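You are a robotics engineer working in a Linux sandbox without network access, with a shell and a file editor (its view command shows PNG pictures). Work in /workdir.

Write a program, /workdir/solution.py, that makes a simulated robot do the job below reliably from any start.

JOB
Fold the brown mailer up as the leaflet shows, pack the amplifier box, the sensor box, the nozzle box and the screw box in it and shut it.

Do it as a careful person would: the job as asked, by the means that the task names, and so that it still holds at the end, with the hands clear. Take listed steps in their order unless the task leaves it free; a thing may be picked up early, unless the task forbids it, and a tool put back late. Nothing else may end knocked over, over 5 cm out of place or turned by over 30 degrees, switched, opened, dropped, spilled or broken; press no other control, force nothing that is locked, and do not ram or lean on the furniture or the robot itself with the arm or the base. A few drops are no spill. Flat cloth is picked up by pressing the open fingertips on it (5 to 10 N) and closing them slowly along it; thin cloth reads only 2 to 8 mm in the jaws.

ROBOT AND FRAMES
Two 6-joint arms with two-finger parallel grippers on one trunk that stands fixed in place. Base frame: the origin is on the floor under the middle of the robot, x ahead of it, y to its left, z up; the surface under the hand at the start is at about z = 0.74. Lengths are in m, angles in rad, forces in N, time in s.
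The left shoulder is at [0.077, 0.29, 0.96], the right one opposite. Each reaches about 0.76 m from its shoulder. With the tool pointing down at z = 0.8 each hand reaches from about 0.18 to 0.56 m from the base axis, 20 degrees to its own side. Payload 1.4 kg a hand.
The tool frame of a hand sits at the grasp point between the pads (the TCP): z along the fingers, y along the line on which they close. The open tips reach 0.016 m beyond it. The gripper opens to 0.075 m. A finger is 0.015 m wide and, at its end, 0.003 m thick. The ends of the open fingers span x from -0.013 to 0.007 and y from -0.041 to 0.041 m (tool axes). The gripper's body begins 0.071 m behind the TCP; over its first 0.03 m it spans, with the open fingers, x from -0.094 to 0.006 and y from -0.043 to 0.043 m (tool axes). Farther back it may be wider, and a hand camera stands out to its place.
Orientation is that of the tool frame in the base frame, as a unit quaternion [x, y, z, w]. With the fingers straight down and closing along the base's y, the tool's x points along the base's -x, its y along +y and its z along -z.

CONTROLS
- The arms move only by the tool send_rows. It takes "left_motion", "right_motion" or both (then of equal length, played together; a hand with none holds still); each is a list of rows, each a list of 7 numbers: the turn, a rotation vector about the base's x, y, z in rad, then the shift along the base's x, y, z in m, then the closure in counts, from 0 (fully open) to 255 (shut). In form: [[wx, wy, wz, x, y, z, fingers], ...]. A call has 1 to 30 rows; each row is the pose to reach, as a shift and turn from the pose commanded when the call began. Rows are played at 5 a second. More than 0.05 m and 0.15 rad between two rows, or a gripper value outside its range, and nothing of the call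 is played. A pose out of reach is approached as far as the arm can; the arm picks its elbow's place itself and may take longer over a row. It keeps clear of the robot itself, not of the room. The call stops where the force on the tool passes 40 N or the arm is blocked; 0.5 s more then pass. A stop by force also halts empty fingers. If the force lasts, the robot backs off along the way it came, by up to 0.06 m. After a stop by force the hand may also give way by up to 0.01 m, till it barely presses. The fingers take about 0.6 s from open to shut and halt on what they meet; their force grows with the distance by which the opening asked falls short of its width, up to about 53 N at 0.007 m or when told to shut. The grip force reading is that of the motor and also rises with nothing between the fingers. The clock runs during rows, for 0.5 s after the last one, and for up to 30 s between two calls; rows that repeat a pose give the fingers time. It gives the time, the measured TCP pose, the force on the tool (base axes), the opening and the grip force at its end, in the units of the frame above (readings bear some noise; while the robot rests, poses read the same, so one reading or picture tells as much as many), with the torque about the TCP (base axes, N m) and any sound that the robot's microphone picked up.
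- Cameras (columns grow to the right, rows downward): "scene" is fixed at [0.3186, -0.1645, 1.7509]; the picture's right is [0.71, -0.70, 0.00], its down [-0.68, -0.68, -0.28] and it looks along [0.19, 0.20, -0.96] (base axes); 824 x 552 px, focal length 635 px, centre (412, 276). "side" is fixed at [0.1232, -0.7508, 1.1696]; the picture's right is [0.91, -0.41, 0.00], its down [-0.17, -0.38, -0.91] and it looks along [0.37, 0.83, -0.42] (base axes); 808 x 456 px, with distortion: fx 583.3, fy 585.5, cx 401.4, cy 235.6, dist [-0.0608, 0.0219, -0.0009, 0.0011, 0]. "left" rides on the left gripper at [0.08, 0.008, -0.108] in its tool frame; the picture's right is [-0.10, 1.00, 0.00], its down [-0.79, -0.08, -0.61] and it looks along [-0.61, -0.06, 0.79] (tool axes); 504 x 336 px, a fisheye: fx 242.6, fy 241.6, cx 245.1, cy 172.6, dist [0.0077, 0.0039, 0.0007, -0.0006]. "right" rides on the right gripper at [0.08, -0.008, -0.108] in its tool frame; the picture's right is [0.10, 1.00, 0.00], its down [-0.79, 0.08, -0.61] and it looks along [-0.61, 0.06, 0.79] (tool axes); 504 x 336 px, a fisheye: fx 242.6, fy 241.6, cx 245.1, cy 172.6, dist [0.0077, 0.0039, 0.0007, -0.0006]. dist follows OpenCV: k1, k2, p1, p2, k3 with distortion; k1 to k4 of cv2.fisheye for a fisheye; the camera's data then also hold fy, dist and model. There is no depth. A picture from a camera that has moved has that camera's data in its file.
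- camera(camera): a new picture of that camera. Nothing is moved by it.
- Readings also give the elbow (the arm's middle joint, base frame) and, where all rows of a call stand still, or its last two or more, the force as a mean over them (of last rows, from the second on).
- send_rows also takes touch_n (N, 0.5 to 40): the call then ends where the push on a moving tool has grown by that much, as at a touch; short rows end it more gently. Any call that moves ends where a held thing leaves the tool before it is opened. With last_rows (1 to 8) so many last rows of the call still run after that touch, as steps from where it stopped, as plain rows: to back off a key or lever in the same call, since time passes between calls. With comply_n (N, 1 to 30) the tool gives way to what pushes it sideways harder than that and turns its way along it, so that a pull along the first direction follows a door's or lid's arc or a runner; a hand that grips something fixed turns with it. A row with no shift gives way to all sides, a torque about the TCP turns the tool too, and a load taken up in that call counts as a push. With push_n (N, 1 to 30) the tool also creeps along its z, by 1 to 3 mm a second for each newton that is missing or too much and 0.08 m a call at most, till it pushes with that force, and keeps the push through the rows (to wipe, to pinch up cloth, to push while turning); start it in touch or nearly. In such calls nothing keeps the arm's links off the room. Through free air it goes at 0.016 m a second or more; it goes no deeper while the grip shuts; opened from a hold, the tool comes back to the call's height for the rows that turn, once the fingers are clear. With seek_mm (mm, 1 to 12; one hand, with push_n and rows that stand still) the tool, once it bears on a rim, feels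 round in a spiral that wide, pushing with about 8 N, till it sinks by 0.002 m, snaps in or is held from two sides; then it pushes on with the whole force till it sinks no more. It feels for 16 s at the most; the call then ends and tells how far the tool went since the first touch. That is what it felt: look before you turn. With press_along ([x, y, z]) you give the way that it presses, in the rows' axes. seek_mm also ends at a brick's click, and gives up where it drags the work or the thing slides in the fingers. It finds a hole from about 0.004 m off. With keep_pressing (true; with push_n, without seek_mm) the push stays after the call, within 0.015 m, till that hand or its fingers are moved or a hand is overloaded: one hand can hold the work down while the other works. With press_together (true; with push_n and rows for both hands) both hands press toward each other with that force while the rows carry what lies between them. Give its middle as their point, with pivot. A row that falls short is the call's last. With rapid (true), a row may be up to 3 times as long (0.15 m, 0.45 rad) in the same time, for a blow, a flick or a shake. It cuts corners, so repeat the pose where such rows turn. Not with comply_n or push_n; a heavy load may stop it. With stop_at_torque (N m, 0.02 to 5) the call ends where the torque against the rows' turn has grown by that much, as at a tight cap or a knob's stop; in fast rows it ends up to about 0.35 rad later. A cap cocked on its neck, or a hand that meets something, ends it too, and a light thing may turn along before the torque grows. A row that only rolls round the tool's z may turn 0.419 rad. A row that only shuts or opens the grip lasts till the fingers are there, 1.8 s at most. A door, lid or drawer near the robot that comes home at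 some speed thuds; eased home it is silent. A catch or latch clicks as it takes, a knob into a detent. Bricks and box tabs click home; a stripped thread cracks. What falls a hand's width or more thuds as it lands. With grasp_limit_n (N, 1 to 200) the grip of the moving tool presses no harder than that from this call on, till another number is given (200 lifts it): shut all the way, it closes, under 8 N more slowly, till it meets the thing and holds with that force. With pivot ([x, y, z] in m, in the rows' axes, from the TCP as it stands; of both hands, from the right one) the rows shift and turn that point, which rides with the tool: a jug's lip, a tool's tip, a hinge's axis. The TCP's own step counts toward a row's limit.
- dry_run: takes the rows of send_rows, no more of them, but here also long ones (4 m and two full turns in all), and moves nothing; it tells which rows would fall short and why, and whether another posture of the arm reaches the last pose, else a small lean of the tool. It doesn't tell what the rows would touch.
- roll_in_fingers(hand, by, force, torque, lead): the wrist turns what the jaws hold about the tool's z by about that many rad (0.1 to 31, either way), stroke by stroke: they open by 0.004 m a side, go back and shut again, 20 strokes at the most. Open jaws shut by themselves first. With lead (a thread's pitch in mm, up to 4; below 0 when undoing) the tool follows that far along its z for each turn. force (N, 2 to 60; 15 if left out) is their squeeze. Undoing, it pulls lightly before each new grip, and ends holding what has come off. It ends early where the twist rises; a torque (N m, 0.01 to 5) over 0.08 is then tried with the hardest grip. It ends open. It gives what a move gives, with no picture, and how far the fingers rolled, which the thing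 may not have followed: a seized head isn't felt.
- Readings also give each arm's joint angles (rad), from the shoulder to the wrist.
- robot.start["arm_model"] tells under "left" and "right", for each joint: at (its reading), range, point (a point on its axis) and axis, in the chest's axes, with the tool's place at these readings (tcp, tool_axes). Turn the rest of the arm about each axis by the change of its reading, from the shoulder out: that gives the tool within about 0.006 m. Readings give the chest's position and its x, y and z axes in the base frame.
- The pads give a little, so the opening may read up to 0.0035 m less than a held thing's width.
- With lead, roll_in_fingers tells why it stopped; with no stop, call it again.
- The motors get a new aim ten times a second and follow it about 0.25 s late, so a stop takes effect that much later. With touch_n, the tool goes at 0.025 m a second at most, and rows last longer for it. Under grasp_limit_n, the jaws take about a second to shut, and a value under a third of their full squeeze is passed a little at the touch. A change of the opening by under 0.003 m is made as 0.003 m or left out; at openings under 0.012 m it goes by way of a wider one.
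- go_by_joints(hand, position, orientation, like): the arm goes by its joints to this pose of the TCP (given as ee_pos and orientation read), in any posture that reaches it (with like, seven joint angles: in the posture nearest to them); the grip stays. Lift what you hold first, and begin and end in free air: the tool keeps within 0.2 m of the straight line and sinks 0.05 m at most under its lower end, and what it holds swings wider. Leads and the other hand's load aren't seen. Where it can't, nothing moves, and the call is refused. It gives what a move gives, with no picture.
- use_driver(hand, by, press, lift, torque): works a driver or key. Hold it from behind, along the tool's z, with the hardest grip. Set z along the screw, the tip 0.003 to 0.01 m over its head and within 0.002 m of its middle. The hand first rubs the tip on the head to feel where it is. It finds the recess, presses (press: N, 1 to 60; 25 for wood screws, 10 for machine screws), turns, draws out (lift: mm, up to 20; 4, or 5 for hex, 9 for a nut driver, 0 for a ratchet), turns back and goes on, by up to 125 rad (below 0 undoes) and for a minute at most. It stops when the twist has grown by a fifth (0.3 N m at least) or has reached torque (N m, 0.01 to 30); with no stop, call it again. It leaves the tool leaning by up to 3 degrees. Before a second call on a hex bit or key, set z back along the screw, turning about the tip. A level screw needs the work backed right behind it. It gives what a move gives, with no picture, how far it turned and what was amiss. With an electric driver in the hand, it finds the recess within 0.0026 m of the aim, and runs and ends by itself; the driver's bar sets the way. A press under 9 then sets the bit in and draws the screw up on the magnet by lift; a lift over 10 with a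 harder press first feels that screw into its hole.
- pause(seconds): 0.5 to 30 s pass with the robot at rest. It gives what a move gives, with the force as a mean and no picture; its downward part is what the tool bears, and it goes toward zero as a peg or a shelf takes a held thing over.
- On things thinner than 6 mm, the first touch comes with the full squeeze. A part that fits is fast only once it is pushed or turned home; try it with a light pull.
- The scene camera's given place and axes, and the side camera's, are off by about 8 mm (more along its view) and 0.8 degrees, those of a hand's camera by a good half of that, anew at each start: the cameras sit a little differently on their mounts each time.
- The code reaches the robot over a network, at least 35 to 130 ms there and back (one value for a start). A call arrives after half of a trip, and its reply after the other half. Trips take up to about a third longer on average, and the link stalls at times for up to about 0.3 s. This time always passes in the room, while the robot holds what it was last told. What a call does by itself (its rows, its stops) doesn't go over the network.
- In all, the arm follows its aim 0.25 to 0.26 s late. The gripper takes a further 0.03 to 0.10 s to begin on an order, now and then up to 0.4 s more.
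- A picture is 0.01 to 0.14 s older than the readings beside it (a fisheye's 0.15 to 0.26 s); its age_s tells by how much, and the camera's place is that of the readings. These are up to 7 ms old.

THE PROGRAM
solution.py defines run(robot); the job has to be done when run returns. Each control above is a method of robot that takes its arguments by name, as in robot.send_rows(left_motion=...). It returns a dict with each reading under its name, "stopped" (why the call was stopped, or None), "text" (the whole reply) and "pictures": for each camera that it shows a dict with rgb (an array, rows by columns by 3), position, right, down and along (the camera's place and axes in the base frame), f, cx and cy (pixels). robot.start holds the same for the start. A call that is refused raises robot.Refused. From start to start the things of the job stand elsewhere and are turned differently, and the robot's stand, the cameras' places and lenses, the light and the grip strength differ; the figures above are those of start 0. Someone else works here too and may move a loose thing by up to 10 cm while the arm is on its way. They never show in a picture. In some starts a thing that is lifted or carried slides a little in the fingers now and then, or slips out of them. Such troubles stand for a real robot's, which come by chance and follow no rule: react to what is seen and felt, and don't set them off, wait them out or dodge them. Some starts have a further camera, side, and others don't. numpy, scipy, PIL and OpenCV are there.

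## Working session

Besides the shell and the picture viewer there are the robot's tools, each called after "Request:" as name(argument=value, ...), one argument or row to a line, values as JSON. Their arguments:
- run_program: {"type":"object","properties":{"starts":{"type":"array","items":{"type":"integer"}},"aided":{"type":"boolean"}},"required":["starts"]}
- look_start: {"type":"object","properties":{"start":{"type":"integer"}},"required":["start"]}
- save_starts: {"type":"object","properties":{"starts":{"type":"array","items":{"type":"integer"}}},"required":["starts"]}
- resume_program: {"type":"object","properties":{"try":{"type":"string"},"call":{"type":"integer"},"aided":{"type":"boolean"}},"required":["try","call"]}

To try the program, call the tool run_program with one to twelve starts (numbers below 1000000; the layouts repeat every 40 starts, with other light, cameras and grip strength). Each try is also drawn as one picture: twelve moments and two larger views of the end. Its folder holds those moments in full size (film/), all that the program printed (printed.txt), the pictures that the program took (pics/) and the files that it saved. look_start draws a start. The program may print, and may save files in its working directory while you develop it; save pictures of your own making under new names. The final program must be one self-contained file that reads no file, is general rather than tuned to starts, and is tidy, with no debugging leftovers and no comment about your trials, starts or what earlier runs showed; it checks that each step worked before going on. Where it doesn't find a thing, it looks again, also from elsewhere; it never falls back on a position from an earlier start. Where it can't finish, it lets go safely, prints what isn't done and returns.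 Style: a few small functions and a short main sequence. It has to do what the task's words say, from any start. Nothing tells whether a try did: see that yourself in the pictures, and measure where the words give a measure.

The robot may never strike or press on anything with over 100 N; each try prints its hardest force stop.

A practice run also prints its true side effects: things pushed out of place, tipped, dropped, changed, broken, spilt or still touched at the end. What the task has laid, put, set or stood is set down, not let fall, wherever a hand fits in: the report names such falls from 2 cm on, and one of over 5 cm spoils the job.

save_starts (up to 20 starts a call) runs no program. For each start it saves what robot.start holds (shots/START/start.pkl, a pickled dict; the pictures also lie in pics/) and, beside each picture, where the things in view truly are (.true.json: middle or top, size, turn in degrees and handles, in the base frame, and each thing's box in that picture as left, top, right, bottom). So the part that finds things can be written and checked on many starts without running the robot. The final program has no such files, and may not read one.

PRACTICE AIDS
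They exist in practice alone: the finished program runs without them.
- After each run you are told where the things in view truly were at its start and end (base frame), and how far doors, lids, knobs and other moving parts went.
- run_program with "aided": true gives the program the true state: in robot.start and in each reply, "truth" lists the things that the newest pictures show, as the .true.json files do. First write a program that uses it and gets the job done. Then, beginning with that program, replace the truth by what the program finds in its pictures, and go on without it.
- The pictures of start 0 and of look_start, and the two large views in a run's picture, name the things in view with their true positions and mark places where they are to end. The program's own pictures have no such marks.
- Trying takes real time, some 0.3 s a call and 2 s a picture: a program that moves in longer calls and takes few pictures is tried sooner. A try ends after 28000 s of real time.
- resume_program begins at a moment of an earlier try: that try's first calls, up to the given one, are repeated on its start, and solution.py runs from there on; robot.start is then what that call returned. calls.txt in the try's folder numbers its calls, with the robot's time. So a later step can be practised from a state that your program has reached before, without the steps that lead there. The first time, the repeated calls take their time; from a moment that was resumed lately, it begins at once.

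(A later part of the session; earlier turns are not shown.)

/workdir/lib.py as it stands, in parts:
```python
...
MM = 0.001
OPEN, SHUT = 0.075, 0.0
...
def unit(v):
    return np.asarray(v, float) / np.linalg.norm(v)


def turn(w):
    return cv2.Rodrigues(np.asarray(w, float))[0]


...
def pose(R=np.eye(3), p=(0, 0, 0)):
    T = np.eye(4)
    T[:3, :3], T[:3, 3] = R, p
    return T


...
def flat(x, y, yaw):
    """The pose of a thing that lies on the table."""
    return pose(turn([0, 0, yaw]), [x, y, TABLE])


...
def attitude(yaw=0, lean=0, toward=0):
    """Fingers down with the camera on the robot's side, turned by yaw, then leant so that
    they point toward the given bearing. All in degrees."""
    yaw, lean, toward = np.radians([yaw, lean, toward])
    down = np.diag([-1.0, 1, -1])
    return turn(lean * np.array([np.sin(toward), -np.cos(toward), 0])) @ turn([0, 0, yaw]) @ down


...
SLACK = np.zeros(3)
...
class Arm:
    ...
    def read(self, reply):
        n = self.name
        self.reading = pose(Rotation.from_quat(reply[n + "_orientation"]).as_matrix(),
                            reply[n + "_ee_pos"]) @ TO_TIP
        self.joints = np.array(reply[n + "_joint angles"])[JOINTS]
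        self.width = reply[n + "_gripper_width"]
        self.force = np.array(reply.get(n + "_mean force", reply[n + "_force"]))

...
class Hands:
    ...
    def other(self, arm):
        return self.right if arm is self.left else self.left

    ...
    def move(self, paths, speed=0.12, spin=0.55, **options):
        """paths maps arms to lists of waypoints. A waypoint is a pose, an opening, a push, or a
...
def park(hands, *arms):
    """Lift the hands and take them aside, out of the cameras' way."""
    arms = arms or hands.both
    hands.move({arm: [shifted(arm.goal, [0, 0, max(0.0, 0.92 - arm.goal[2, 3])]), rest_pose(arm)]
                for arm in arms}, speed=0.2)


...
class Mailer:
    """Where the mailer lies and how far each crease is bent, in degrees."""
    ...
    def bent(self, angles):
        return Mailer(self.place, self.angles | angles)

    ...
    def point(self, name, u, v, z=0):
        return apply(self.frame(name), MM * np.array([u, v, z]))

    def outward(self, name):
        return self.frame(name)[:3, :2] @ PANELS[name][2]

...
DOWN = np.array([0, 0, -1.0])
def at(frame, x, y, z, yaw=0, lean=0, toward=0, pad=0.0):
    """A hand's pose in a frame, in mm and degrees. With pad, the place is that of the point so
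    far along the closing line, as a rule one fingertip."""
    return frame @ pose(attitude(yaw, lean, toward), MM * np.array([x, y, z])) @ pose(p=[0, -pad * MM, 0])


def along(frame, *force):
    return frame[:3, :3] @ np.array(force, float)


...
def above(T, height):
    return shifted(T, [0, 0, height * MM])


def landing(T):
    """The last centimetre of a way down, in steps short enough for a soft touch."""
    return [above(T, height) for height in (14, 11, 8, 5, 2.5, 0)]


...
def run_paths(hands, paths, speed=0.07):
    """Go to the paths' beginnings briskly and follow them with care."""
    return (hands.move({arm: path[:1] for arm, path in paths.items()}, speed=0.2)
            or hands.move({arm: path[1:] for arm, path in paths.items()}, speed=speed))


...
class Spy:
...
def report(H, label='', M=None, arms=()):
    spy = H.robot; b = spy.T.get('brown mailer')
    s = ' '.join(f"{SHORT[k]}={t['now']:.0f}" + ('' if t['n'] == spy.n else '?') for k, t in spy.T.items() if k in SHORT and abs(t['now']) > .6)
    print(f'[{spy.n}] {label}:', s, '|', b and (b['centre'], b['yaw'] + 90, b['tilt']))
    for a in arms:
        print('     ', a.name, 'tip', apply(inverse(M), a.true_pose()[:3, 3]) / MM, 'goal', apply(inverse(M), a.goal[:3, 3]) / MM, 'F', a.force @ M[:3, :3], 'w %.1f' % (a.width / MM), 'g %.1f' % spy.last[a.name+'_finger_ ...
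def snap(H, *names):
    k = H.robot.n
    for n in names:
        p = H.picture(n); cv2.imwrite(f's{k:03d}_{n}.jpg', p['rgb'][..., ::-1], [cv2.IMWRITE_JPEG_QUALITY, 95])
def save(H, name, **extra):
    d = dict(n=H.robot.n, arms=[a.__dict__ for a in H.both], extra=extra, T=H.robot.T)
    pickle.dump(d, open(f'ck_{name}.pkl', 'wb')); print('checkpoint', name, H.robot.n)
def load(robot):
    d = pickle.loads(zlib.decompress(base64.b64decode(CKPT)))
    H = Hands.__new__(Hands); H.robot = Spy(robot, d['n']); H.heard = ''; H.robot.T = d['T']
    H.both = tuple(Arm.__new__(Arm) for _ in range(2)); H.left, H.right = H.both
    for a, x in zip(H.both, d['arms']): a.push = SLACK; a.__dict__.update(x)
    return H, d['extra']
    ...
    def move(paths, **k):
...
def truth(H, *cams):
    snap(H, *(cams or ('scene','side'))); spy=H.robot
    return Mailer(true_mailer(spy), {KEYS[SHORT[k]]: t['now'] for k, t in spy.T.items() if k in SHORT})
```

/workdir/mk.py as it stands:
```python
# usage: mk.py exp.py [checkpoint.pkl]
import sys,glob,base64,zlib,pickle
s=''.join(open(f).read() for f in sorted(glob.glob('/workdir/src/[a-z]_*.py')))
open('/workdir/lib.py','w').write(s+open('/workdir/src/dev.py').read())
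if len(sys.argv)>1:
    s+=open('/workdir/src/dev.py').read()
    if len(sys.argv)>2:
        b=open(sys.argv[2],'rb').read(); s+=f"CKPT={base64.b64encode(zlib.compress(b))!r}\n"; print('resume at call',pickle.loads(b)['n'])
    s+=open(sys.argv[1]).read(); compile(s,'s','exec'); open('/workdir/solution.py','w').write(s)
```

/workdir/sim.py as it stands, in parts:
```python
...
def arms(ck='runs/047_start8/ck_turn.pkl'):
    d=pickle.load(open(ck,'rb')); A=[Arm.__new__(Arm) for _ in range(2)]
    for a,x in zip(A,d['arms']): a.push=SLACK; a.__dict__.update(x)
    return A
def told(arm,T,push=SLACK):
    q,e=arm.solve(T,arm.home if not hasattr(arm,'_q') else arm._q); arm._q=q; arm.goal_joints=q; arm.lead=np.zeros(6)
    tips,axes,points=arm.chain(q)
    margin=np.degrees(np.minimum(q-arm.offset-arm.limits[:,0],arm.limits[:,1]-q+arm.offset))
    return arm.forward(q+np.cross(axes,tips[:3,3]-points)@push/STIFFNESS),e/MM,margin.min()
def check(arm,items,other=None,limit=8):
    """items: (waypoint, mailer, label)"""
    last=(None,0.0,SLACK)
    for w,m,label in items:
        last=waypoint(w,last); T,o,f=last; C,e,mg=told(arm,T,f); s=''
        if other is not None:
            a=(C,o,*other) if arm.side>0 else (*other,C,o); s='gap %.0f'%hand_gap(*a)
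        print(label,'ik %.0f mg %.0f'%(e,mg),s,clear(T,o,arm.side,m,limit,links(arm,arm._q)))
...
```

View /workdir/v/m.png

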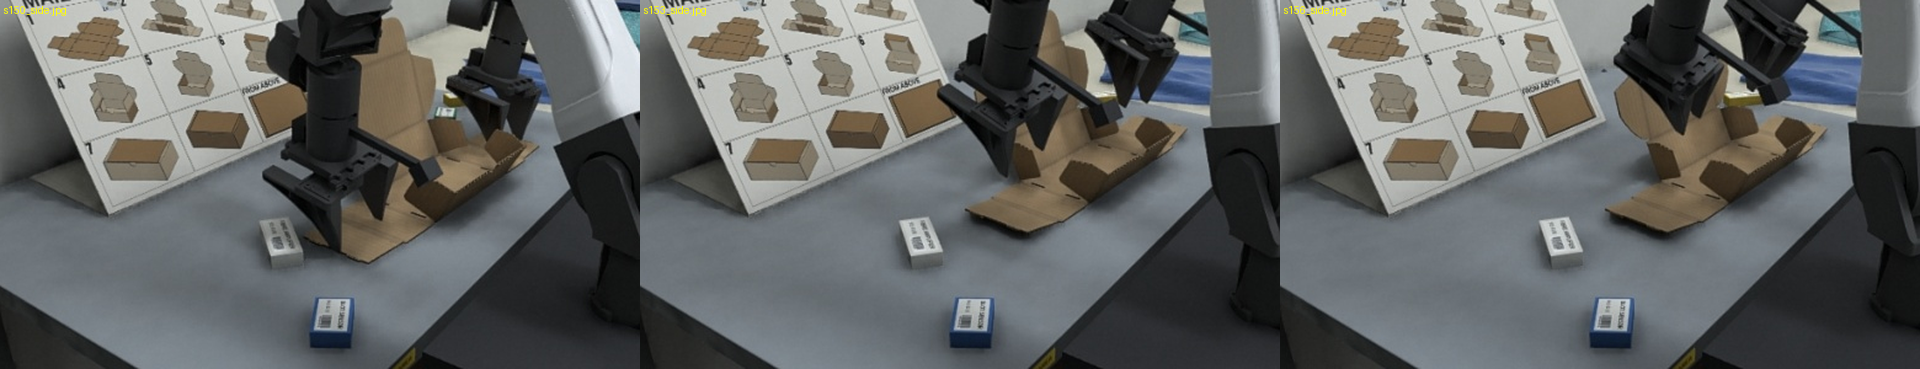

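```bash
cd /workdir; cut -c1-220 runs/028_start8/printed.txt; grep -n "" runs/028_start8/calls.txt | tail -12 | cut -c1-200; for r in 029 030 031; do echo $r; cut -c1-200 runs/${r}_start8/printed.txt | head -12; done
```

```text
[47] squeeze: Lo=1 | ([0.405, 0.005, 0.742], 2.0, 0)
      left tip [  0.6 169.8   3.6] goal [  0.  177.2   3.9] F [-7.3 14.   1.6] w 75.0 g 0.5 rot 1.2
      right tip [  -1.1 -173.6    3.1] goal [   0.  -177.2    3.9] F [ -7.1 -14.9   0.7] w 75.0 g 0.3 rot 0.9
[48] arc: Lt=11 Li=47 Ri=48 Rt=10 | ([0.404, 0.006, 0.741], 2.0, 0)
      left tip [ -0.  147.3  47.4] goal [  0.  138.9  60.8] F [-1.6  7.   4.8] w 75.0 g 0.2 rot 2.4
      right tip [  -2.9 -148.5   47.2] goal [   0.  -138.9   60.8] F [-0.9 -7.3  4.8] w 75.0 g 0.6 rot 3.2
[53] end: Lt=-1 Li=19 Ri=20 | ([0.404, 0.011, 0.742], 1.0, 0)
42:42 33.2 s camera
43:43 34.6 s go_by_joints
44:44 34.6 s camera
45:45 36.2 s go_by_joints
46:46 38.9 s send_rows
47:47 41.1 s send_rows
48:48 43.1 s send_rows
49:49 43.2 s camera
50:50 43.3 s camera
51:51 45.3 s send_rows
52:52 48.4 s send_rows
53:53 48.5 s camera
029
dict_keys(['M', 'cam'])
[50] turned:  | ([0.413, 0.016, 0.741], -3.0, 0)
[410.   18.5] -1.7472470222227778
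checkpoint A 50
  TXT 52 ['left hand out of reach, approached as far as the arm can: row 8 (row 8: the arm would meet the other arm; short by 0.004 m and 0.017 rad)']
  TXT 53 ['left hand out of reach, approached as far as the arm can: row 1 (row 1: the arm would meet the other arm; short by 0.022 m and 0.0 rad)', 'right hand out of reach, approached as far as the 
[55] lifted: B=1 | ([0.436, 0.015, 0.742], -5.0, 1)
030
shut v 10 tip [ 0.9 10.1  0.7] blank [ 0. 10. -1.] F [ 4.8 -6.6  6.3]
open v 6 tip [ -1.2 -18.9   1. ] blank [  0. -12.   1.] F [-6.7  7.9  7. ]
  STOP 60 send_rows stopped in row 4 (left hand): the force on the tool passed its limit at 40 N (the readings are from after the stop); the commanded pose is now the measured one
  TXT 60 ['stopped in row 4 (left hand): the force on the tool passed its limit at 40 N (the readings are from after the stop); the commanded pose is now the measured one']
open v 15 tip [-3.5 25.9  0.6] blank [-1.  3. -1.] F [ 7.9 -6.6 -1.8]
open fwd20 6 tip [ -0.3 -10.7   2.5] blank [ 1. -7.  1.] F [-1.4  6.4  7.4]
open fwd20 15 tip [-0.6  4.4  3.2] blank [ 1.  7. -1.] F [ 1.8 -8.7 11.7]
open back15 10 tip [ -0.9 -14.6   1.4] blank [ -2. -13.   1.] F [-7.1  9.   9.7]
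shut side20 10 tip [-0.5 16.1  1.3] blank [-1. 13. -1.] F [-0.7 -3.5  7.7]
shut fwd20 10 tip [ 0.5 -2.8  0.7] blank [ 0. -3.  0.] F [-3.4  7.3 14.2]
031
[50] turned:  | ([0.414, 0.044, 0.742], -63.0, 0)
[410.9  46.5] -62.40110614180046
checkpoint A 50
```

```bash
cd /workdir; cat > side.py <<'E'
def astride(side, inward, forward):
    return turn([-side*np.radians(inward),0,0]) @ attitude(0,forward,0)
def rolled(m,s,outer,bend):
    return m.bent({('outer',s):outer,('top',s):bend/2,('inner',s):bend/2})
def edge_lift(R, side, shapes, panel, spot, crease, squeeze):
    def hand(shape, out=0.0):
        return pose(R, shape.point(panel, *spot) + out * MM * shape.outward(panel) - R[:, 1] * side * OPEN / 2)
    first, inward = shapes[0], -shapes[0].outward(panel)
    path = [(above(hand(first, 7), 50), OPEN), *landing(hand(first, 7)), 3 * DOWN,
            (hand(first), 0.6 * squeeze * inward + 3 * DOWN), (hand(first, -2), squeeze * inward + 2 * DOWN)]
    path += [(hand(shape, -2), squeeze * unit((crease - shape.point(panel, *spot)) * [1, 1, 0.6])) for shape in shapes[1:]]
    return path + [SLACK, hand(shapes[3], 25)]
def lift_path(m,s):
    shapes=[rolled(m,s,a-min(.3*a,8),2*min(.3*a,8)) for a in (0,4,9,15,22,30,38,46)]
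    return edge_lift(m.place[:3,:3]@astride(s,6,12),s,shapes,('inner',s),(-8,s*214.5),m.point('floor',-8,s*93,1.5),8.5)
def tuck_path(m,s,u=0):
    W=m.place
    def hand(outer,bend,r,opening,inward,f_in=0,f_down=0,forward=25):
        R=W[:3,:3]@astride(s,inward,forward); sh=rolled(m,s,outer,bend)
        p=sh.point(('inner',s),u,s*(158.1+r))
        return pose(R,p+R[:,1]*s*opening*MM/2),opening*MM,along(W,0,-s*f_in,-f_down)
    A=[(10,0,90,0,55,0,0,10),(2,0,70,0,58,0,0,10),(2,0,35,0,58,0,0,10),(20,10,35,0,58,.5,-1.5,15),(45,15,38,0,55,1.5,-1.2,20),(70,20,40,30,50,2,0),(88,30,40,55,50,3.5,1),(90,65,42,60,42,3,4),(90,90,42,56,26,1.5,4.5),(90,120,42,46,6,1,4.5),(90,145,42,35,3,1.5,3.5),(90,165,42,22,3,2,2),(90,180,42,5,3,2,2)]
    return [hand(*a) for a in A],[a[:2] for a in A]
def holder(m,s): return pose(m.place[:3,:3]@astride(-s,25,25),m.point('floor',0,-s*15,4))
E
cat > t.py <<'E'
from sim import *
exec(open('side.py').read())
L,R=arms()
m=Mailer(flat(.399,-.003,np.radians(-3)),{'front':60,'back':70,'lid':10}|{(e,s):88 for e in ('front ear','back ear') for s in (1,-1)})
m=rolled(m,-1,90,180)
h=holder(m,1); f=15*DOWN+along(m.place,0,4,0)
check(R,[((h,0.,f),m,'holder')]); C=told(R,h,f)[0]
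check(L,[(w,m,'lift') for w in lift_path(m,1)[:10:3]],(C,0.))
P,S=tuck_path(m,1)
check(L,[(w,rolled(m,1,*st),str(st)) for w,st in zip(P,S)],(C,0.))
E
python3 t.py
cat side.py > exp.py; cat >> exp.py <<'E'
def run(robot):
    H,X=load(robot); L,R=H.both; cam=X['cam']; m=Mailer(X['M'],{'front':60,'back':64,'lid':10}); W=m.place
    for arm in H.both[:1]:
        s=arm.side; hold=H.other(arm); T=holder(m,s)
        H.move({hold:[(above(T,110),SHUT),above(T,30)]},speed=.2); H.move({hold:[above(T,20),*landing(T),15*DOWN+along(W,0,4*s,0)]},speed=.08)
        P=lift_path(m,s)
        run_paths(H,{arm:P[:10]}); H.move({arm:P[10:-2]},speed=.1); snap(H,'side','scene'); report(H,'lifted',W,H.both)
        H.move({arm:P[-2:]},speed=.1); snap(H,'side','scene'); report(H,'let go',W)
        P=tuck_path(m,s)[0]
        H.move({arm:P[:3]},speed=.1); save(H,'under',M=m.place,cam=cam)
        for i,j in ((3,7),(7,9),(9,11),(11,13)):
            H.move({arm:P[i:j]},speed=.08); snap(H,'side','scene',arm.name); report(H,'tuck%d'%j,W,[arm])
        H.move({arm:[SLACK,.04,above(arm.goal,90)],hold:[SLACK,SLACK,above(T,110)]},speed=.1)
    park(H); m=truth(H); report(H,'sides')
    save(H,'sides',M=m.place,cam=cam)
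E
python3 mk.py exp.py runs/050_start8/ck_ears.pkl
```

```text
holder ik 0 mg 53  {'floor': '-0f+0', 'lid': '7f-3', 'Rfe': '0body', 'Rw': '6f-3', 'Ro': '3body', 'Rt': '-3body', 'Ri': '-3body', 'table': '1f-0'}
lift ik 0 mg 61 gap 153 {}
lift ik 0 mg 60 gap 157 {'Lw': '3f-3', 'Li': '5f+0', 'table': '7f+0'}
lift ik 0 mg 60 gap 154 {'Lw': '2f-3', 'Lo': '4f-0', 'Lt': '4f-0', 'Li': '6f+0', 'table': '-1f+0'}
lift ik 0 mg 60 gap 111 {'Lw': '2f-3', 'Lo': '3f-0', 'Li': '-2f+0', 'table': '-1f+0'}
(10, 0) ik 0 mg 34 gap 193 {}
(2, 0) ik 0 mg 31 gap 181 {'Li': '8f+0', 'table': '3f+0'}
(2, 0) ik 0 mg 31 gap 155 {'Li': '-2f-0', 'table': '2f+0'}
(20, 10) ik 0 mg 31 gap 148 {'Li': '-3f-0'}
(45, 15) ik 0 mg 37 gap 134 {'Li': '-1f-0'}
(70, 20) ik 0 mg 41 gap 101 {'Li': '-1f-0'}
(88, 30) ik 0 mg 40 gap 81 {'Li': '-1f-0'}
(90, 65) ik 0 mg 43 gap 58 {'Lo': '1f+0', 'Li': '-1f-0'}
(90, 90) ik 0 mg 49 gap 71 {'Lo': '2f+0', 'Li': '-1f-0'}
(90, 120) ik 0 mg 60 gap 63 {'Lbe': '7f+0', 'Lo': '1f+0', 'Lt': '3f+0', 'Li': '-1f-0'}
(90, 145) ik 0 mg 61 gap 67 {'Lfe': '3f+0', 'Lbe': '3f+0', 'Lo': '2f+0', 'Lt': '3f+0', 'Li': '-0f-0'}
(90, 165) ik 0 mg 59 gap 68 {'Lfe': '3f+0', 'Lbe': '3f+0', 'Lo': '1f+0', 'Lt': '4f+1', 'Li': '-0f-0'}
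(90, 180) ik 0 mg 59 gap 71 {'Lfe': '-1f+0', 'Lbe': '0f+0', 'Lo': '-4f+0', 'Lt': '-3f+1', 'Li': '-2f-1'}
resume at call 148
```

```bash
cd /workdir; sed -i "s/astride(-s,25,25),m.point('floor',0,-s\*15,4)/astride(-s,21,25),m.point('floor',-4,0,4)/" side.py; python3 t.py | sed -n '1p;12,14p'; sed -i "s/astride(-s,25,25),m.point('floor',0,-s\*15,4)/astride(-s,21,25),m.point('floor',-4,0,4)/" exp.py;  python3 mk.py exp.py runs/050_start8/ck_ears.pkl
```

```text
holder ik 0 mg 58  {'floor': '1f+0', 'lid': '8f-3', 'table': '1f-0'}
(88, 30) ik 0 mg 40 gap 65 {'Li': '-1f-0'}
(90, 65) ik 0 mg 43 gap 49 {'Lo': '1f+0', 'Li': '-1f-0'}
(90, 90) ik 0 mg 49 gap 55 {'Lo': '2f+0', 'Li': '-1f-0'}
resume at call 148
```

Request:
resume_program(
  try="050_start8",
  call=148,
  aided=true,
)

```text
start 8: the program ran to its end; ended at 304 s after 31 calls; force stops 0; side effects: none; picture: runs/052_start8/film.png
truly, at the start (base frame, m): brown mailer middle [0.401, 0.007, 0.741], turned -88.0 degrees; amplifier box middle [0.462, 0.265, 0.749], turned 133.0 degrees; brown mailer inside top [0.405, 0.007, 0.743], turned -88.0 degrees; sensor box middle [0.324, 0.325, 0.749], turned 123.0 degrees; nozzle box middle [0.532, -0.334, 0.749], turned -128.0 degrees; screw box middle [0.513, -0.239, 0.749], turned -66.0 degrees; brown mailer left front ear middle [0.315, 0.118, 0.741], turned to -0.0 degrees (shut 90.0, open 0.0); brown mailer left wall top middle [0.396, 0.162, 0.741], turned to 0.0 degrees (shut 90.0, open 0.0); brown mailer left inner wall middle [0.395, 0.194, 0.741], turned to 0.0 degrees (shut 90.0, open 0.0); brown mailer left outer wall middle [0.397, 0.13, 0.741], turned to -0.0 degrees (shut 90.0, open 0.0); brown mailer front wall middle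 [0.318, 0.005, 0.741], turned to 0.0 degrees (shut 90.0, open 0.0); brown mailer left back ear middle [0.479, 0.123, 0.741], turned to 0.0 degrees (shut 90.0, open 0.0); brown mailer back wall middle [0.484, 0.01, 0.741], turned to -0.0 degrees (shut 90.0, open 0.0); blue t-shirt middle [0.478, -0.602, 0.73], its own corners (two of the hem, then the upper outer ends) [[0.555, -0.418, 0.722], [0.627, -0.493, 0.722], [0.454, -0.602, 0.733], [0.508, -0.618, 0.729]], the middle of its top edge [0.684, -0.715, 0.732], 29% lying open; brown mailer right front ear middle [0.322, -0.109, 0.741], turned to -0.0 degrees (shut 90.0, open 0.0); brown mailer left lid wing middle [0.562, 0.115, 0.741], turned to 0.0 degrees (shut 90.0, open 0.0)
truly, at the end (base frame, m): brown mailer middle [0.396, -0.009, 0.741], turned -94.0 degrees; amplifier box middle [0.463, 0.229, 0.749], turned 143.0 degrees; brown mailer inside top [0.4, -0.01, 0.743], turned -94.0 degrees; sensor box middle [0.324, 0.325, 0.749], turned 123.0 degrees; nozzle box middle [0.532, -0.334, 0.749], turned -128.0 degrees; screw box middle [0.515, -0.232, 0.749], turned -66.0 degrees; brown mailer right inner wall middle [0.384, -0.196, 0.743], turned to 0.2 degrees (shut 90.0, open 0.0); blue t-shirt middle [0.478, -0.602, 0.73], its own corners (two of the hem, then the upper outer ends) [[0.555, -0.418, 0.722], [0.627, -0.493, 0.722], [0.454, -0.602, 0.733], [0.508, -0.618, 0.729]], the middle of its top edge [0.684, -0.715, 0.732], 29% lying open; brown mailer right wall top middle [0.386, -0.164, 0.742], turned to 0.4 degrees (shut 90.0, open 0.0); brown mailer left wall top middle [0.404, 0.117, 0.793], turned to 17.7 degrees (shut 90.0, open 0.0); brown mailer left inner wall middle [0.403, 0.097,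 0.815], turned to 63.8 degrees (shut 90.0, open 0.0); brown mailer right front ear middle [0.343, -0.101, 0.777], turned to 78.0 degrees (shut 90.0, open 0.0); brown mailer right outer wall middle [0.388, -0.132, 0.742], turned to 0.7 degrees (shut 90.0, open 0.0); brown mailer left front ear middle [0.355, 0.088, 0.777], turned to 77.9 degrees (shut 90.0, open 0.0); brown mailer left outer wall middle [0.403, 0.1, 0.766], turned to 55.6 degrees (shut 90.0, open 0.0); brown mailer right lid wing middle [0.481, -0.118, 0.845], turned to 0.1 degrees (shut 90.0, open 0.0)
truly, parts that move: brown mailer left front ear turns from 90 (shut) to 0 (open) degrees: -0 at the start, -0 to 111.3 on the way, 77.9 at the end; brown mailer left wall top turns from 90 (shut) to 0 (open) degrees: 0 at the start, -0.1 to 56.1 on the way, 17.7 at the end; brown mailer left inner wall turns from 90 (shut) to 0 (open) degrees: 0 at the start, 0 to 95.8 on the way, 63.8 at the end; brown mailer left outer wall turns from 90 (shut) to 0 (open) degrees: -0 at the start, -0 to 100.8 on the way, 55.6 at the end; brown mailer front wall turns from 90 (shut) to 0 (open) degrees: 0 at the start, 0 to 61.2 on the way, 61.2 at the end; brown mailer left back ear turns from 90 (shut) to 0 (open) degrees: 0 at the start, 0 to 117.7 on the way, 76.5 at the end; brown mailer back wall turns from 90 (shut) to 0 (open) degrees: -0 at the start, -0 to 65 on the way, 65 at the end; brown mailer right front ear turns from 90 (shut) to 0 (open) degrees: -0 at the start, -0 to 78.3 on the way, 78 at the end
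[155] lifted: Lfe=78 Lt=45 Li=19 Lo=21 F=60 Lbe=76 B=64 Rfe=78 Lw=1 lid=10? Rbe=77 | ([0.399, -0.003, 0.741], -3.0, 0)
      left tip [-10.5 120.8  82. ] goal [ -8.  139.6  89.2] F [-0.4  2.1 -3.3] w 75.0 g 0.0 rot 3.0
      right tip [-8.5 -1.5  1.6] goal [-4.  0.  4.] F [-0.2 -3.8 18.1] w 0.0 g 37.6 rot 0.5
[158] let go: Lfe=78 Lt=18 Li=4 Lo=4 F=60 Lbe=76 B=64 Rfe=78 Lw=1? lid=10? Rbe=77 | ([0.399, -0.003, 0.741], -3.0, 0)
checkpoint under 159
[163] tuck7: Lfe=85 Lt=36 Li=12 Lo=82 F=60 Lbe=85 B=64 Rfe=78 Lw=1 lid=10? Rbe=77 | ([0.399, -0.003, 0.741], -3.0, 0)
      left tip [-4.5 86.4 84.9] goal [ 0.  93.9 81.1] F [-3.5  1.2  3.6] w 54.8 g 0.2 rot 1.9
[167] tuck9: Lfe=111 Lt=56 Li=27 Lo=98 F=60 Lbe=113 B=64 Rfe=78 Lw=1 lid=10? Rbe=77 | ([0.399, -0.003, 0.741], -3.0, 0)
      left tip [-4.4 69.4 49.8] goal [ 0.  71.6 53.6] F [-1.5  1.6  1.9] w 55.0 g 0.1 rot 1.2
[171] tuck11: Lfe=111 Lt=26 Li=77 Lo=101 F=61 Lbe=118 B=64 Rfe=78 Lw=1 lid=10? Rbe=77 | ([0.399, -0.003, 0.741], -3.0, 0)
      left tip [-4.  67.8 47. ] goal [-0.  78.9 27.2] F [-7.6  6.8 14.9] w 38.0 g 13.0 rot 3.1
[175] tuck13: Lfe=108 Lt=10 Li=96 Lo=100 F=60 Lbe=114 B=63 Rfe=78 Lw=1 lid=10? Rbe=77 | ([0.399, -0.003, 0.741], -3.0, 0)
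      left tip [-2.7 72.3 47.1] goal [ 0.  87.4 17.5] F [-9.5  6.  25.9] w 33.2 g 50.5 rot 4.2
[179] sides: Lfe=78 Lt=18 Li=64 Lo=56 F=61? Lbe=76? B=65? Rfe=78 Lw=1? Ro=1 lid=10? Rbe=77? | ([0.396, -0.009, 0.741], -4.0, 0)
checkpoint sides 179
```

```bash
cd /workdir; for r in 042 043 044 045; do echo $r; grep -E "^\[" runs/${r}_start8/printed.txt | cut -c1-200; done; ls runs/052_start8/s17*
```

```text
042
[70] released: lid=8 | ([0.432, 0.06, 0.741], 269.0, 0)
[73] 60: B=37 lid=32 flap=3 | ([0.432, 0.059, 0.741], 269.0, 0)
[75] 138: B=127 lid=22 flap=1 | ([0.432, 0.059, 0.741], 269.0, 0)
[77] left: B=128 lid=21 flap=1 | ([0.432, 0.059, 0.741], 269.0, 0)
[79] flat: Lbe=-10 B=143 lid=52 Rbe=-10 flap=-4 | ([0.431, 0.059, 0.741], 269.0, 0)
[83] done: Lbe=-2? B=81? lid=25? Rbe=-2? flap=-1? | ([0.43, 0.046, 0.741], 269.0, 0)
043
[70] released: lid=6 | ([0.432, 0.061, 0.741], 269.0, 0)
[74] 138: Lbe=-1 B=135 lid=11 Rbe=-1 flap=1 | ([0.432, 0.061, 0.741], 269.0, 0)
[76] left: Lbe=-1 B=135 lid=11 Rbe=-1 flap=1 | ([0.432, 0.061, 0.741], 269.0, 0)
[78] flat: Lbe=-9 B=142 lid=11 Rbe=-9 flap=1 | ([0.435, 0.076, 0.741], 269.0, 0)
[82] done: B=80? lid=10? flap=1? | ([0.435, 0.082, 0.741], 268.0, 0)
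044
[87] lifted: B=74 lid=10 | ([0.434, 0.079, 0.752], 267.0, 5)
[90] propped: B=77 lid=10 | ([0.435, 0.084, 0.741], 268.0, 0)
[93] held: B=77 lid=10 | ([0.435, 0.084, 0.741], 268.0, 0)
[95] fold: B=77 lid=10 | ([0.435, 0.084, 0.741], 268.0, 0)
[97] fold: B=77 lid=10 | ([0.435, 0.084, 0.741], 268.0, 0)
[99] fold: B=77 lid=10 | ([0.435, 0.084, 0.741], 268.0, 0)
[104] done: B=77? lid=10? | ([0.435, 0.084, 0.741], 268.0, 0)
045
[87] lifted: B=69 lid=9 flap=-1 | ([0.43, 0.088, 0.764], 268.0, 8)
[90] propped: B=76 lid=10 | ([0.44, 0.087, 0.741], 267.0, 0)
[93] held: B=76 lid=10 | ([0.44, 0.087, 0.741], 267.0, 0)
[95] fold: B=76 lid=10 | ([0.44, 0.087, 0.741], 267.0, 0)
[97] fold: B=76 lid=10 | ([0.44, 0.087, 0.741], 267.0, 0)
[99] fold: B=76 lid=10 | ([0.44, 0.087, 0.741], 267.0, 0)
[104] done: B=76? lid=10? | ([0.44, 0.087, 0.741], 267.0, 0)
runs/052_start8/s172_left.jpg
runs/052_start8/s172_scene.jpg
runs/052_start8/s172_side.jpg
runs/052_start8/s177_scene.jpg
runs/052_start8/s177_side.jpg
```

```bash
cd /workdir; cat >> side.py <<'E'
def brace_path(m,s,yaw=90,lean=8):
    hand=lambda z: at(m.place,0,-s*98,z,yaw*s,lean,90*s)
    return [(hand(110),OPEN),hand(72),hand(66),hand(61),6*DOWN,(hand(57),.055,9*DOWN),(hand(51),.038,11*DOWN),(hand(46),.024,12*DOWN)]
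def tuck2(m,s,u=0):
    W=m.place
    def hand(outer,bend,r,opening,inward,f_in=0,f_down=0,forward=25):
        R=W[:3,:3]@astride(s,inward,forward); sh=rolled(m,s,outer,bend)
        p=sh.point(('inner',s),u,s*(158.1+r))
        return pose(R,p+R[:,1]*s*opening*MM/2),opening*MM,along(W,0,-s*f_in,-f_down)
    A=[(40,50,50,70,45),(56,80,42,65,40),(75,80,42,62,35,1.5,1.5),(90,85,42,58,28,2,3),(90,100,42,54,18,1.5,4),(90,120,42,46,6,1,4.5),(90,145,42,35,3,1.5,3.5),(90,165,42,22,3,2,2),(90,180,42,5,3,2,2)]
    return [hand(*a) for a in A],[a[:2] for a in A]
E
cat > t.py <<'E'
from sim import *
exec(open('side.py').read())
L,R=arms()
m=Mailer(flat(.399,-.003,np.radians(-3)),{'front':88,'back':88,'lid':10}|{(e,s):88 for e in ('front ear','back ear') for s in (1,-1)})
P=brace_path(m,1)
check(R,[(w,m,'brace') for w in P]); C=told(R,P[-1][0],P[-1][2])[0]
P,S=tuck2(m,1)
check(L,[(w,rolled(m,1,*st),str(st)) for w,st in zip(P,S)],(C,0.024))
E
python3 t.py
```

```text
brace ik 0 mg 33  {'lid': '-7f-1', 'flap': '-10body', 'Rw': '-7f-1'}
brace ik 0 mg 41  {'lid': '-7f-3', 'flap': '-7body', 'Rw': '-7f-4'}
brace ik 0 mg 42  {'lid': '-7f-4', 'flap': '-6body', 'Rw': '-8f-4'}
brace ik 0 mg 43  {'lid': '-8f-4', 'flap': '-6body', 'Rfe': '4f+0', 'Rbe': '4f-0', 'Rw': '-8f-4'}
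brace ik 0 mg 43  {'lid': '-8f-4', 'flap': '-6body', 'Rfe': '4f+0', 'Rbe': '4f-0', 'Rw': '-8f-4'}
brace ik 0 mg 44  {'lid': '-9f-4', 'flap': '-6motor', 'Rfe': '0f+0', 'Rbe': '0f-0', 'Rw': '-8f-4'}
brace ik 0 mg 45  {'lid': '-3body', 'flap': '-12motor', 'Rfe': '-0f+0', 'Rbe': '-0f-0', 'Rw': '-2body'}
brace ik 0 mg 46  {'lid': '-3body', 'flap': '-17motor', 'Rfe': '-1f+0', 'Rbe': '-1f-0', 'Rw': '-2body'}
(40, 50) ik 0 mg 42 gap 46 {'Li': '-1f-0'}
(56, 80) ik 0 mg 42 gap 32 {'Li': '-2f-0'}
(75, 80) ik 0 mg 44 gap 24 {'Lw': '7f-2', 'Lo': '7f+0', 'Li': '-1f-0'}
(90, 85) ik 0 mg 48 gap 18 {'lid': '-5f-3', 'flap': '-6f-4', 'Lfe': '3f+0', 'Lbe': '4f+0', 'Lw': '-4f-3', 'Lo': '3f+0', 'Li': '-1f-0'}
(90, 100) ik 0 mg 53 gap 16 {'lid': '-9f-4', 'flap': '-9f-4', 'Lfe': '3f+0', 'Lbe': '4f+0', 'Lw': '-3f+3', 'Lo': '2f+0', 'Li': '-1f-0'}
(90, 120) ik 0 mg 60 gap 14 {'lid': '-7f-4', 'flap': '-7body', 'Lfe': '2f+0', 'Lbe': '3f+0', 'Lw': '-9f+4', 'Lo': '1f+0', 'Lt': '3f+0', 'Li': '-1f-0'}
(90, 145) ik 0 mg 61 gap 15 {'lid': '-8f-4', 'flap': '-10motor', 'Lfe': '3f+0', 'Lbe': '3f+0', 'Lw': '-8f+4', 'Lo': '2f+0', 'Lt': '3f+0', 'Li': '-0f-0'}
(90, 165) ik 0 mg 59 gap 16 {'lid': '-7f-4', 'flap': '-17motor', 'Lfe': '3f+0', 'Lbe': '3f+0', 'Lw': '-7f+4', 'Lo': '1f+0', 'Lt': '4f+1', 'Li': '-0f-0'}
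(90, 180) ik 0 mg 59 gap 16 {'lid': '-8f-4', 'flap': '-18motor', 'Lfe': '-3f+0', 'Lbe': '-3f+0', 'Lw': '-7f-4', 'Lo': '-4f+0', 'Lt': '-3f+1', 'Li': '-2f-1'}
```

```bash
cd /workdir; cat > t.py <<'E'
from sim import *
exec(open('side.py').read())
L,R=arms()
print(np.degrees(R.limits))
for x in (.39,.43):
  m=Mailer(flat(x,-.003,np.radians(0)),{'front':88,'back':88,'lid':10}|{(e,s):88 for e in ('front ear','back ear') for s in (1,-1)})
  for yaw,lean in ((-90,50),(-80,50),(-70,50),(-60,50),(-90,40),(-75,40),(90,55),(75,55),(90,65)):
    T=at(m.place,0,-85,46,yaw,lean,yaw+180 if yaw<0 else yaw)
    if hasattr(R,'_q'): del R._q
    check(R,[((T,.024,12*DOWN),m,f'{x} {yaw} {lean}')]); print('     ',np.degrees(R._q))
E
python3 t.py
```

```text
[[-148.  173.]
 [ -88.  118.]
 [   2.  175.]
 [ -88.   88.]
 [   2.  178.]
 [-118.  118.]]
0.39 -90 50 ik 0 mg 14  {'Rfe': '-2f-0', 'Rbe': '-2f+0'}
      [  7.9  40.8 122.1   7.8  40.6 102.1]
0.39 -80 50 ik 0 mg 30  {'Rfe': '-2f-0', 'Rbe': '-3f+0', 'Rw': '3f+3', 'Ri': '7f+3'}
      [  7.6  46.3 109.3  27.2  40.1  86.3]
0.39 -70 50 ik 0 mg 38  {'Rfe': '-1f-0', 'Rbe': '-3f+0', 'Rw': '-4f+4', 'Ri': '7f-3'}
      [ 8.2 52.8 95.7 45.3 41.4 72. ]
0.39 -60 50 ik 0 mg 26  {'Rfe': '-1f-0', 'Rbe': '-3f+0', 'Rw': '-7f+4', 'Ri': '7f-3'}
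      [ 9.3 60.  81.2 61.6 44.2 59.6]
0.39 -90 40 ik 0 mg 12  {'Rfe': '-2f-0', 'Rbe': '-2f+0', 'Rw': '3body'}
      [ 10.7  35.9 121.3  13.9  50.8 103.9]
0.39 -75 40 ik 0 mg 32  {'Rfe': '-2f-0', 'Rbe': '-2f+0', 'Rw': '-6body'}
      [ 10.4  43.8 105.   35.   50.2  84. ]
0.39 90 55 ik 0 mg 35  {'lid': '6f-4', 'flap': '5f-3', 'Rfe': '-2f+0', 'Rbe': '-2f-0', 'Rw': '-0body'}
      [ 15.2  30.1 123.    6.4  37.8 -64.7]
0.39 75 55 ik 0 mg 39  {'Rfe': '-2f+0', 'Rbe': '-2f-0'}
      [ 17.5  25.2 136.1 -18.7  46.3 -42. ]
0.39 90 65 ik 0 mg 24  {'Rfe': '-2f+0', 'Rbe': '-2f-0', 'Rw': '3body', 'table': '6cam'}
      [ 11.5  33.5 125.8  -2.4  27.3 -64.4]
0.43 -90 50 ik 0 mg 15  {'Rfe': '-2f-0', 'Rbe': '-2f+0'}
      [  7.   45.9 110.5  15.4  40.5 100.9]
0.43 -80 50 ik 0 mg 31  {'Rfe': '-2f-0', 'Rbe': '-3f+0', 'Rw': '3f+3', 'Ri': '7f+3'}
      [ 6.9 52.2 96.4 35.1 40.1 85.2]
0.43 -70 50 ik 0 mg 33  {'Rfe': '-1f-0', 'Rbe': '-3f+0', 'Rw': '-4f+4', 'Ri': '7f-3'}
      [ 7.4 59.8 80.7 54.  41.6 70.9]
0.43 -60 50 ik 0 mg 15  {'Rfe': '-1f-0', 'Rbe': '-3f+0', 'Rw': '-7f+4', 'Ri': '7f-3'}
      [ 8.5 68.7 62.8 72.  44.5 58.5]
0.43 -90 40 ik 0 mg 13  {'Rfe': '-2f-0', 'Rbe': '-2f+0', 'Rw': '3body'}
      [  9.6  41.6 109.7  20.8  50.7 102.5]
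0.43 -75 40 ik 0 mg 33  {'Rfe': '-2f-0', 'Rbe': '-2f+0', 'Rw': '-6body'}
      [ 9.4 50.4 91.7 42.6 50.2 82.7]
0.43 90 55 ik 0 mg 34  {'lid': '6f-4', 'flap': '5f-3', 'Rfe': '-2f+0', 'Rbe': '-2f-0', 'Rw': '-0body'}
      [ 13.6  36.3 111.5  13.7  37.2 -67.1]
0.43 75 55 ik 0 mg 42  {'Rfe': '-2f+0', 'Rbe': '-2f-0'}
      [ 15.5  30.5 125.7 -12.1  45.1 -44.2]
0.43 90 65 ik 0 mg 24  {'Rfe': '-2f+0', 'Rbe': '-2f-0', 'Rw': '3body', 'table': '6cam'}
      [ 10.3  39.1 114.2   5.8  26.9 -66.8]
```

```bash
cd /workdir; python3 - <<'E'
s=open('side.py').read()
s=s[:s.index('def brace_path')]+'''def brace_path(m,s):
    hand=lambda z: at(m.place,0,-s*82,z+4.6,-86*s,50,94*s)
    return [(hand(110),OPEN),hand(72),hand(66),hand(61),6*DOWN,(hand(57),.055,9*DOWN),(hand(51),.038,11*DOWN),(hand(46),.024,12*DOWN)]
def tuck2(m,s,u=-6):
    W=m.place
    def hand(outer,bend,r,opening,inward,f_in=0,f_down=0,forward=40):
        R=W[:3,:3]@astride(s,inward,forward); sh=rolled(m,s,outer,bend)
        p=sh.point(('inner',s),u,s*(158.1+r))
        return pose(R,p+R[:,1]*s*opening*MM/2),opening*MM,along(W,0,-s*f_in,-f_down)
    A=[(40,50,50,70,45),(56,80,42,65,40),(75,80,42,62,35,1.5,1.5),(90,85,42,58,28,2,3),(90,100,42,54,18,1.5,4),(90,120,42,46,6,1,4.5),(90,145,42,35,3,1.5,3.5),(90,165,42,22,3,2,2),(90,180,42,5,3,2,2)]
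    return [hand(*a) for a in A],[a[:2] for a in A]
'''
open('side.py','w').write(s)
E
cat > t.py <<'E'
from sim import *
exec(open('side.py').read())
L,R=arms()
m=Mailer(flat(.399,-.003,np.radians(-3)),{'front':90,'back':90,'lid':10}|{(e,s):88 for e in ('front ear','back ear') for s in (1,-1)})
P=brace_path(m,1)
check(R,[(w,m,'brace') for w in P]); C=told(R,P[-1][0],P[-1][2])[0]
P,S=tuck2(m,1)
check(L,[(w,rolled(m,1,*st),str(st)) for w,st in zip(P,S)],(C,0.024))
E
python3 t.py
cat side.py > exp.py; cat >> exp.py <<'E'
def run(robot):
    H,X=load(robot); L,R=H.both; cam=X['cam']; m=Mailer(X['M'],{'front':60,'back':64,'lid':10}); W=m.place
    arm=L; s=arm.side; hold=H.other(arm)
    P=brace_path(m,s); H.move({hold:P[:1]},speed=.2); H.move({hold:P[1:5]},speed=.05); snap(H,'side','scene',hold.name); report(H,'on ears',W,[hold])
    H.move({hold:P[5:]},speed=.05); snap(H,'side','scene',hold.name); report(H,'braced',W,[hold])
    P=tuck2(m,s)[0]
    H.move({arm:[(above(P[0][0],30),P[0][1]),P[0]]},speed=.2); save(H,'braced',M=m.place,cam=cam)
    for i,j in ((1,4),(4,6),(6,7),(7,9)):
        H.move({arm:P[i:j]},speed=.08); snap(H,'side','scene',arm.name); report(H,'tuck%d'%j,W,[arm])
    H.move({arm:[SLACK,.04,arm.goal@pose(p=[0,0,-.08])],hold:[SLACK,SLACK,above(hold.goal,60)]},speed=.1)
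    park(H); m=truth(H); report(H,'sides')
    save(H,'sides',M=m.place,cam=cam)
E
python3 mk.py exp.py runs/052_start8/ck_sides.pkl
```

```text
brace ik 0 mg 15  {'lid': '0f+0', 'Rw': '-5f+1'}
brace ik 0 mg 15  {'lid': '5f+0', 'Rw': '-8f+1'}
brace ik 0 mg 15  {'lid': '6f+0', 'Rfe': '8f-0', 'Rbe': '7f+0', 'Rw': '-7f+1'}
brace ik 0 mg 15  {'lid': '6f+0', 'Rfe': '3f-0', 'Rbe': '3f+0', 'Rw': '-6f+1'}
brace ik 0 mg 15  {'lid': '6f+0', 'Rfe': '3f-0', 'Rbe': '3f+0', 'Rw': '-6f+1'}
brace ik 0 mg 15  {'Rfe': '0f-0', 'Rbe': '-0f+0', 'Rw': '-7f+3'}
brace ik 0 mg 15  {'Rfe': '-1f-0', 'Rbe': '-2f+0', 'Rw': '-2f+4'}
brace ik 0 mg 15  {'Rfe': '-2f-0', 'Rbe': '-2f+0', 'Rw': '3f+3'}
(40, 50) ik 0 mg 24 gap 164 {'Li': '-1f-0'}
(56, 80) ik 0 mg 25 gap 136 {'Li': '-2f-0'}
(75, 80) ik 0 mg 28 gap 110 {'Lo': '7f+0', 'Li': '-1f-0'}
(90, 85) ik 0 mg 33 gap 115 {'flap': '5f-3', 'Lfe': '3f+0', 'Lbe': '8f+0', 'Lo': '3f+0', 'Li': '-1f-0'}
(90, 100) ik 0 mg 38 gap 111 {'flap': '3f-3', 'Lfe': '3f+0', 'Lbe': '6f+0', 'Lo': '2f+0', 'Li': '-1f-0'}
(90, 120) ik 0 mg 44 gap 101 {'flap': '4f-3', 'Lfe': '2f+0', 'Lbe': '3f+0', 'Lo': '1f+0', 'Lt': '3f+0', 'Li': '-1f-0'}
(90, 145) ik 0 mg 44 gap 101 {'lid': '5f-3', 'flap': '5f-3', 'Lfe': '3f+0', 'Lbe': '3f+0', 'Lo': '2f+0', 'Lt': '3f+0', 'Li': '-0f-0'}
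(90, 165) ik 0 mg 43 gap 104 {'F': '5f-2', 'lid': '5f-3', 'flap': '8f-3', 'Lfe': '3f+0', 'Lbe': '3f+0', 'Lw': '6f-3', 'Lo': '1f+0', 'Lt': '4f+0', 'Li': '-0f-0'}
(90, 180) ik 0 mg 43 gap 107 {'floor': '8f+0', 'F': '3f+2', 'lid': '6f-3', 'Lfe': '-3f+0', 'Lbe': '3f+0', 'Lw': '5f-3', 'Lo': '-4f+0', 'Lt': '-3f+1', 'Li': '-2f-1'}
resume at call 179
```

Request:
resume_program(
  try="052_start8",
  call=179,
  aided=true,
)

```text
start 8: the program ran to its end; ended at 330 s after 30 calls; force stops 0; side effects: none; picture: runs/053_start8/film.png
truly, at the start (base frame, m): brown mailer middle [0.401, 0.007, 0.741], turned -88.0 degrees; amplifier box middle [0.462, 0.265, 0.749], turned 133.0 degrees; brown mailer inside top [0.405, 0.007, 0.743], turned -88.0 degrees; sensor box middle [0.324, 0.325, 0.749], turned 123.0 degrees; nozzle box middle [0.532, -0.334, 0.749], turned -128.0 degrees; screw box middle [0.513, -0.239, 0.749], turned -66.0 degrees; brown mailer left front ear middle [0.315, 0.118, 0.741], turned to -0.0 degrees (shut 90.0, open 0.0); brown mailer left wall top middle [0.396, 0.162, 0.741], turned to 0.0 degrees (shut 90.0, open 0.0); brown mailer left inner wall middle [0.395, 0.194, 0.741], turned to 0.0 degrees (shut 90.0, open 0.0); brown mailer left outer wall middle [0.397, 0.13, 0.741], turned to -0.0 degrees (shut 90.0, open 0.0); brown mailer front wall middle [0.318, 0.005, 0.741], turned to 0.0 degrees (shut 90.0, open 0.0); brown mailer left back ear middle [0.479, 0.123, 0.741], turned to 0.0 degrees (shut 90.0, open 0.0); brown mailer back wall middle [0.484, 0.01, 0.741], turned to -0.0 degrees (shut 90.0, open 0.0); blue t-shirt middle [0.478, -0.602, 0.73], its own corners (two of the hem, then the upper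 outer ends) [[0.555, -0.418, 0.722], [0.627, -0.493, 0.722], [0.454, -0.602, 0.733], [0.508, -0.618, 0.729]], the middle of its top edge [0.684, -0.715, 0.732], 29% lying open; brown mailer right front ear middle [0.322, -0.109, 0.741], turned to -0.0 degrees (shut 90.0, open 0.0); brown mailer left lid wing middle [0.562, 0.115, 0.741], turned to 0.0 degrees (shut 90.0, open 0.0)
truly, at the end (base frame, m): brown mailer middle [0.355, -0.014, 0.794], turned -94.0 degrees; amplifier box middle [0.463, 0.229, 0.749], turned 143.0 degrees; brown mailer inside top [0.358, -0.014, 0.79], turned -94.0 degrees; sensor box middle [0.324, 0.325, 0.749], turned 123.0 degrees; nozzle box middle [0.532, -0.334, 0.749], turned -128.0 degrees; screw box middle [0.515, -0.232, 0.749], turned -66.0 degrees; brown mailer right inner wall middle [0.345, -0.2, 0.794], turned to 0.8 degrees (shut 90.0, open 0.0); brown mailer right wall top middle [0.346, -0.168, 0.794], turned to 1.0 degrees (shut 90.0, open 0.0); brown mailer right outer wall middle [0.347, -0.136, 0.794], turned to 0.9 degrees (shut 90.0, open 0.0); brown mailer right front ear middle [0.37, -0.111, 0.843], turned to 73.5 degrees (shut 90.0, open 0.0); blue t-shirt middle [0.478, -0.602, 0.73], its own corners (two of the hem, then the upper outer ends) [[0.555, -0.418, 0.722], [0.627, -0.493, 0.722], [0.454, -0.602, 0.733], [0.508, -0.618, 0.729]], the middle of its top edge [0.684, -0.715, 0.732], 29% lying open; brown mailer left wall top middle [0.413, 0.109, 0.808], turned to 26.4 degrees (shut 90.0, open 0.0); brown mailer left front ear middle [0.383, 0.079, 0.842], turned to 78.1 degrees (shut 90.0, open 0.0); brown mailer left outer wall middle [0.386, 0.094, 0.8], turned to 55.6 degrees (shut 90.0, open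 0.0); brown mailer right back ear middle [0.391, -0.113, 0.764], turned to 72.4 degrees (shut 90.0, open 0.0); brown mailer left inner wall middle [0.429, 0.084, 0.812], turned to 67.8 degrees (shut 90.0, open 0.0)
truly, parts that move: brown mailer left front ear turns from 90 (shut) to 0 (open) degrees: -0 at the start, -0 to 111.3 on the way, 78.1 at the end; brown mailer left wall top turns from 90 (shut) to 0 (open) degrees: 0 at the start, -0.1 to 57.4 on the way, 26.4 at the end; brown mailer left inner wall turns from 90 (shut) to 0 (open) degrees: 0 at the start, 0 to 122.4 on the way, 67.8 at the end; brown mailer left outer wall turns from 90 (shut) to 0 (open) degrees: -0 at the start, -0 to 100.8 on the way, 55.6 at the end; brown mailer front wall turns from 90 (shut) to 0 (open) degrees: 0 at the start, 0 to 85.1 on the way, 79.6 at the end; brown mailer left back ear turns from 90 (shut) to 0 (open) degrees: 0 at the start, 0 to 117.7 on the way, 88.4 at the end; brown mailer back wall turns from 90 (shut) to 0 (open) degrees: -0 at the start, -0 to 84.1 on the way, 84.1 at the end; brown mailer right front ear turns from 90 (shut) to 0 (open) degrees: -0 at the start, -0 to 79.6 on the way, 73.5 at the end
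[184] on ears: Lfe=78? Lt=18? Li=64? Lo=56? F=61 Lbe=76? B=65 Rfe=78 Lw=1? Ro=1 lid=10 Rbe=77 | ([0.396, -0.009, 0.741], -4.0, 0)
      right tip [ -3.2 -84.6  59.5] goal [  0.  -82.   65.6] F [ 3.6 -1.9  6. ] w 74.3 g 0.2 rot 1.5
[188] braced: Lfe=78? Lt=18? Li=64? Lo=56? F=85 Lbe=76? B=84 Rfe=79 Lw=1? lid=9 Rbe=77 | ([0.395, -0.009, 0.741], -3.0, 0)
      right tip [ -5.3 -85.5  46.2] goal [  0.  -82.   50.6] F [-4.3 -1.7 15. ] w 23.1 g 0.0 rot 1.7
checkpoint braced 189
[193] tuck4: Lfe=89 Lt=24 Li=80 Lo=86 F=85? Lbe=89 B=84? Rfe=80 Lw=1? lid=9? Rbe=78 | ([0.395, -0.009, 0.742], -3.0, 0)
      left tip [-15.1  73.1  47.3] goal [-6.  72.5 56.2] F [-2.5  3.2  3. ] w 57.3 g 0.7 rot 2.2
[197] tuck6: Lfe=89 Lt=34 Li=103 Lo=86 F=85? Lbe=89 B=84? Rfe=80 Lw=1? lid=9? Rbe=77 | ([0.395, -0.009, 0.741], -3.0, 0)
      left tip [-19.8  74.9  28.8] goal [-6.  73.1 40.9] F [-5.3  5.1  2.6] w 43.7 g 0.2 rot 3.1
[201] tuck7: Lfe=89 Lt=37 Li=113 Lo=88 F=85? Lbe=89 B=84? Rfe=79 Lw=1? lid=9? Rbe=77 | ([0.395, -0.009, 0.741], -3.0, 0)
      left tip [-17.8  78.6  17.8] goal [-6.  78.9 27.2] F [-3.   2.8  2.5] w 34.7 g 0.6 rot 2.9
[205] tuck9: Lfe=90 Lt=57 Li=122 Lo=90 F=85? Lbe=90 B=84? Rfe=79 Lw=1? lid=9? Rbe=77 | ([0.395, -0.009, 0.741], -4.0, 0)
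      left tip [-14.   90.   12.4] goal [-6.  87.4 17.5] F [-1.3  0.3  4.6] w 8.8 g 29.1 rot 1.9
[209] sides: Lfe=78 Lt=26 Li=68 Lo=56 F=80? Lbe=88? B=84? Rfe=74 Lw=1? Ri=1 Rt=1 Ro=1 lid=9? Rbe=72 | ([0.355, -0.014, 0.794], -4.0, 74)
checkpoint sides 209
```

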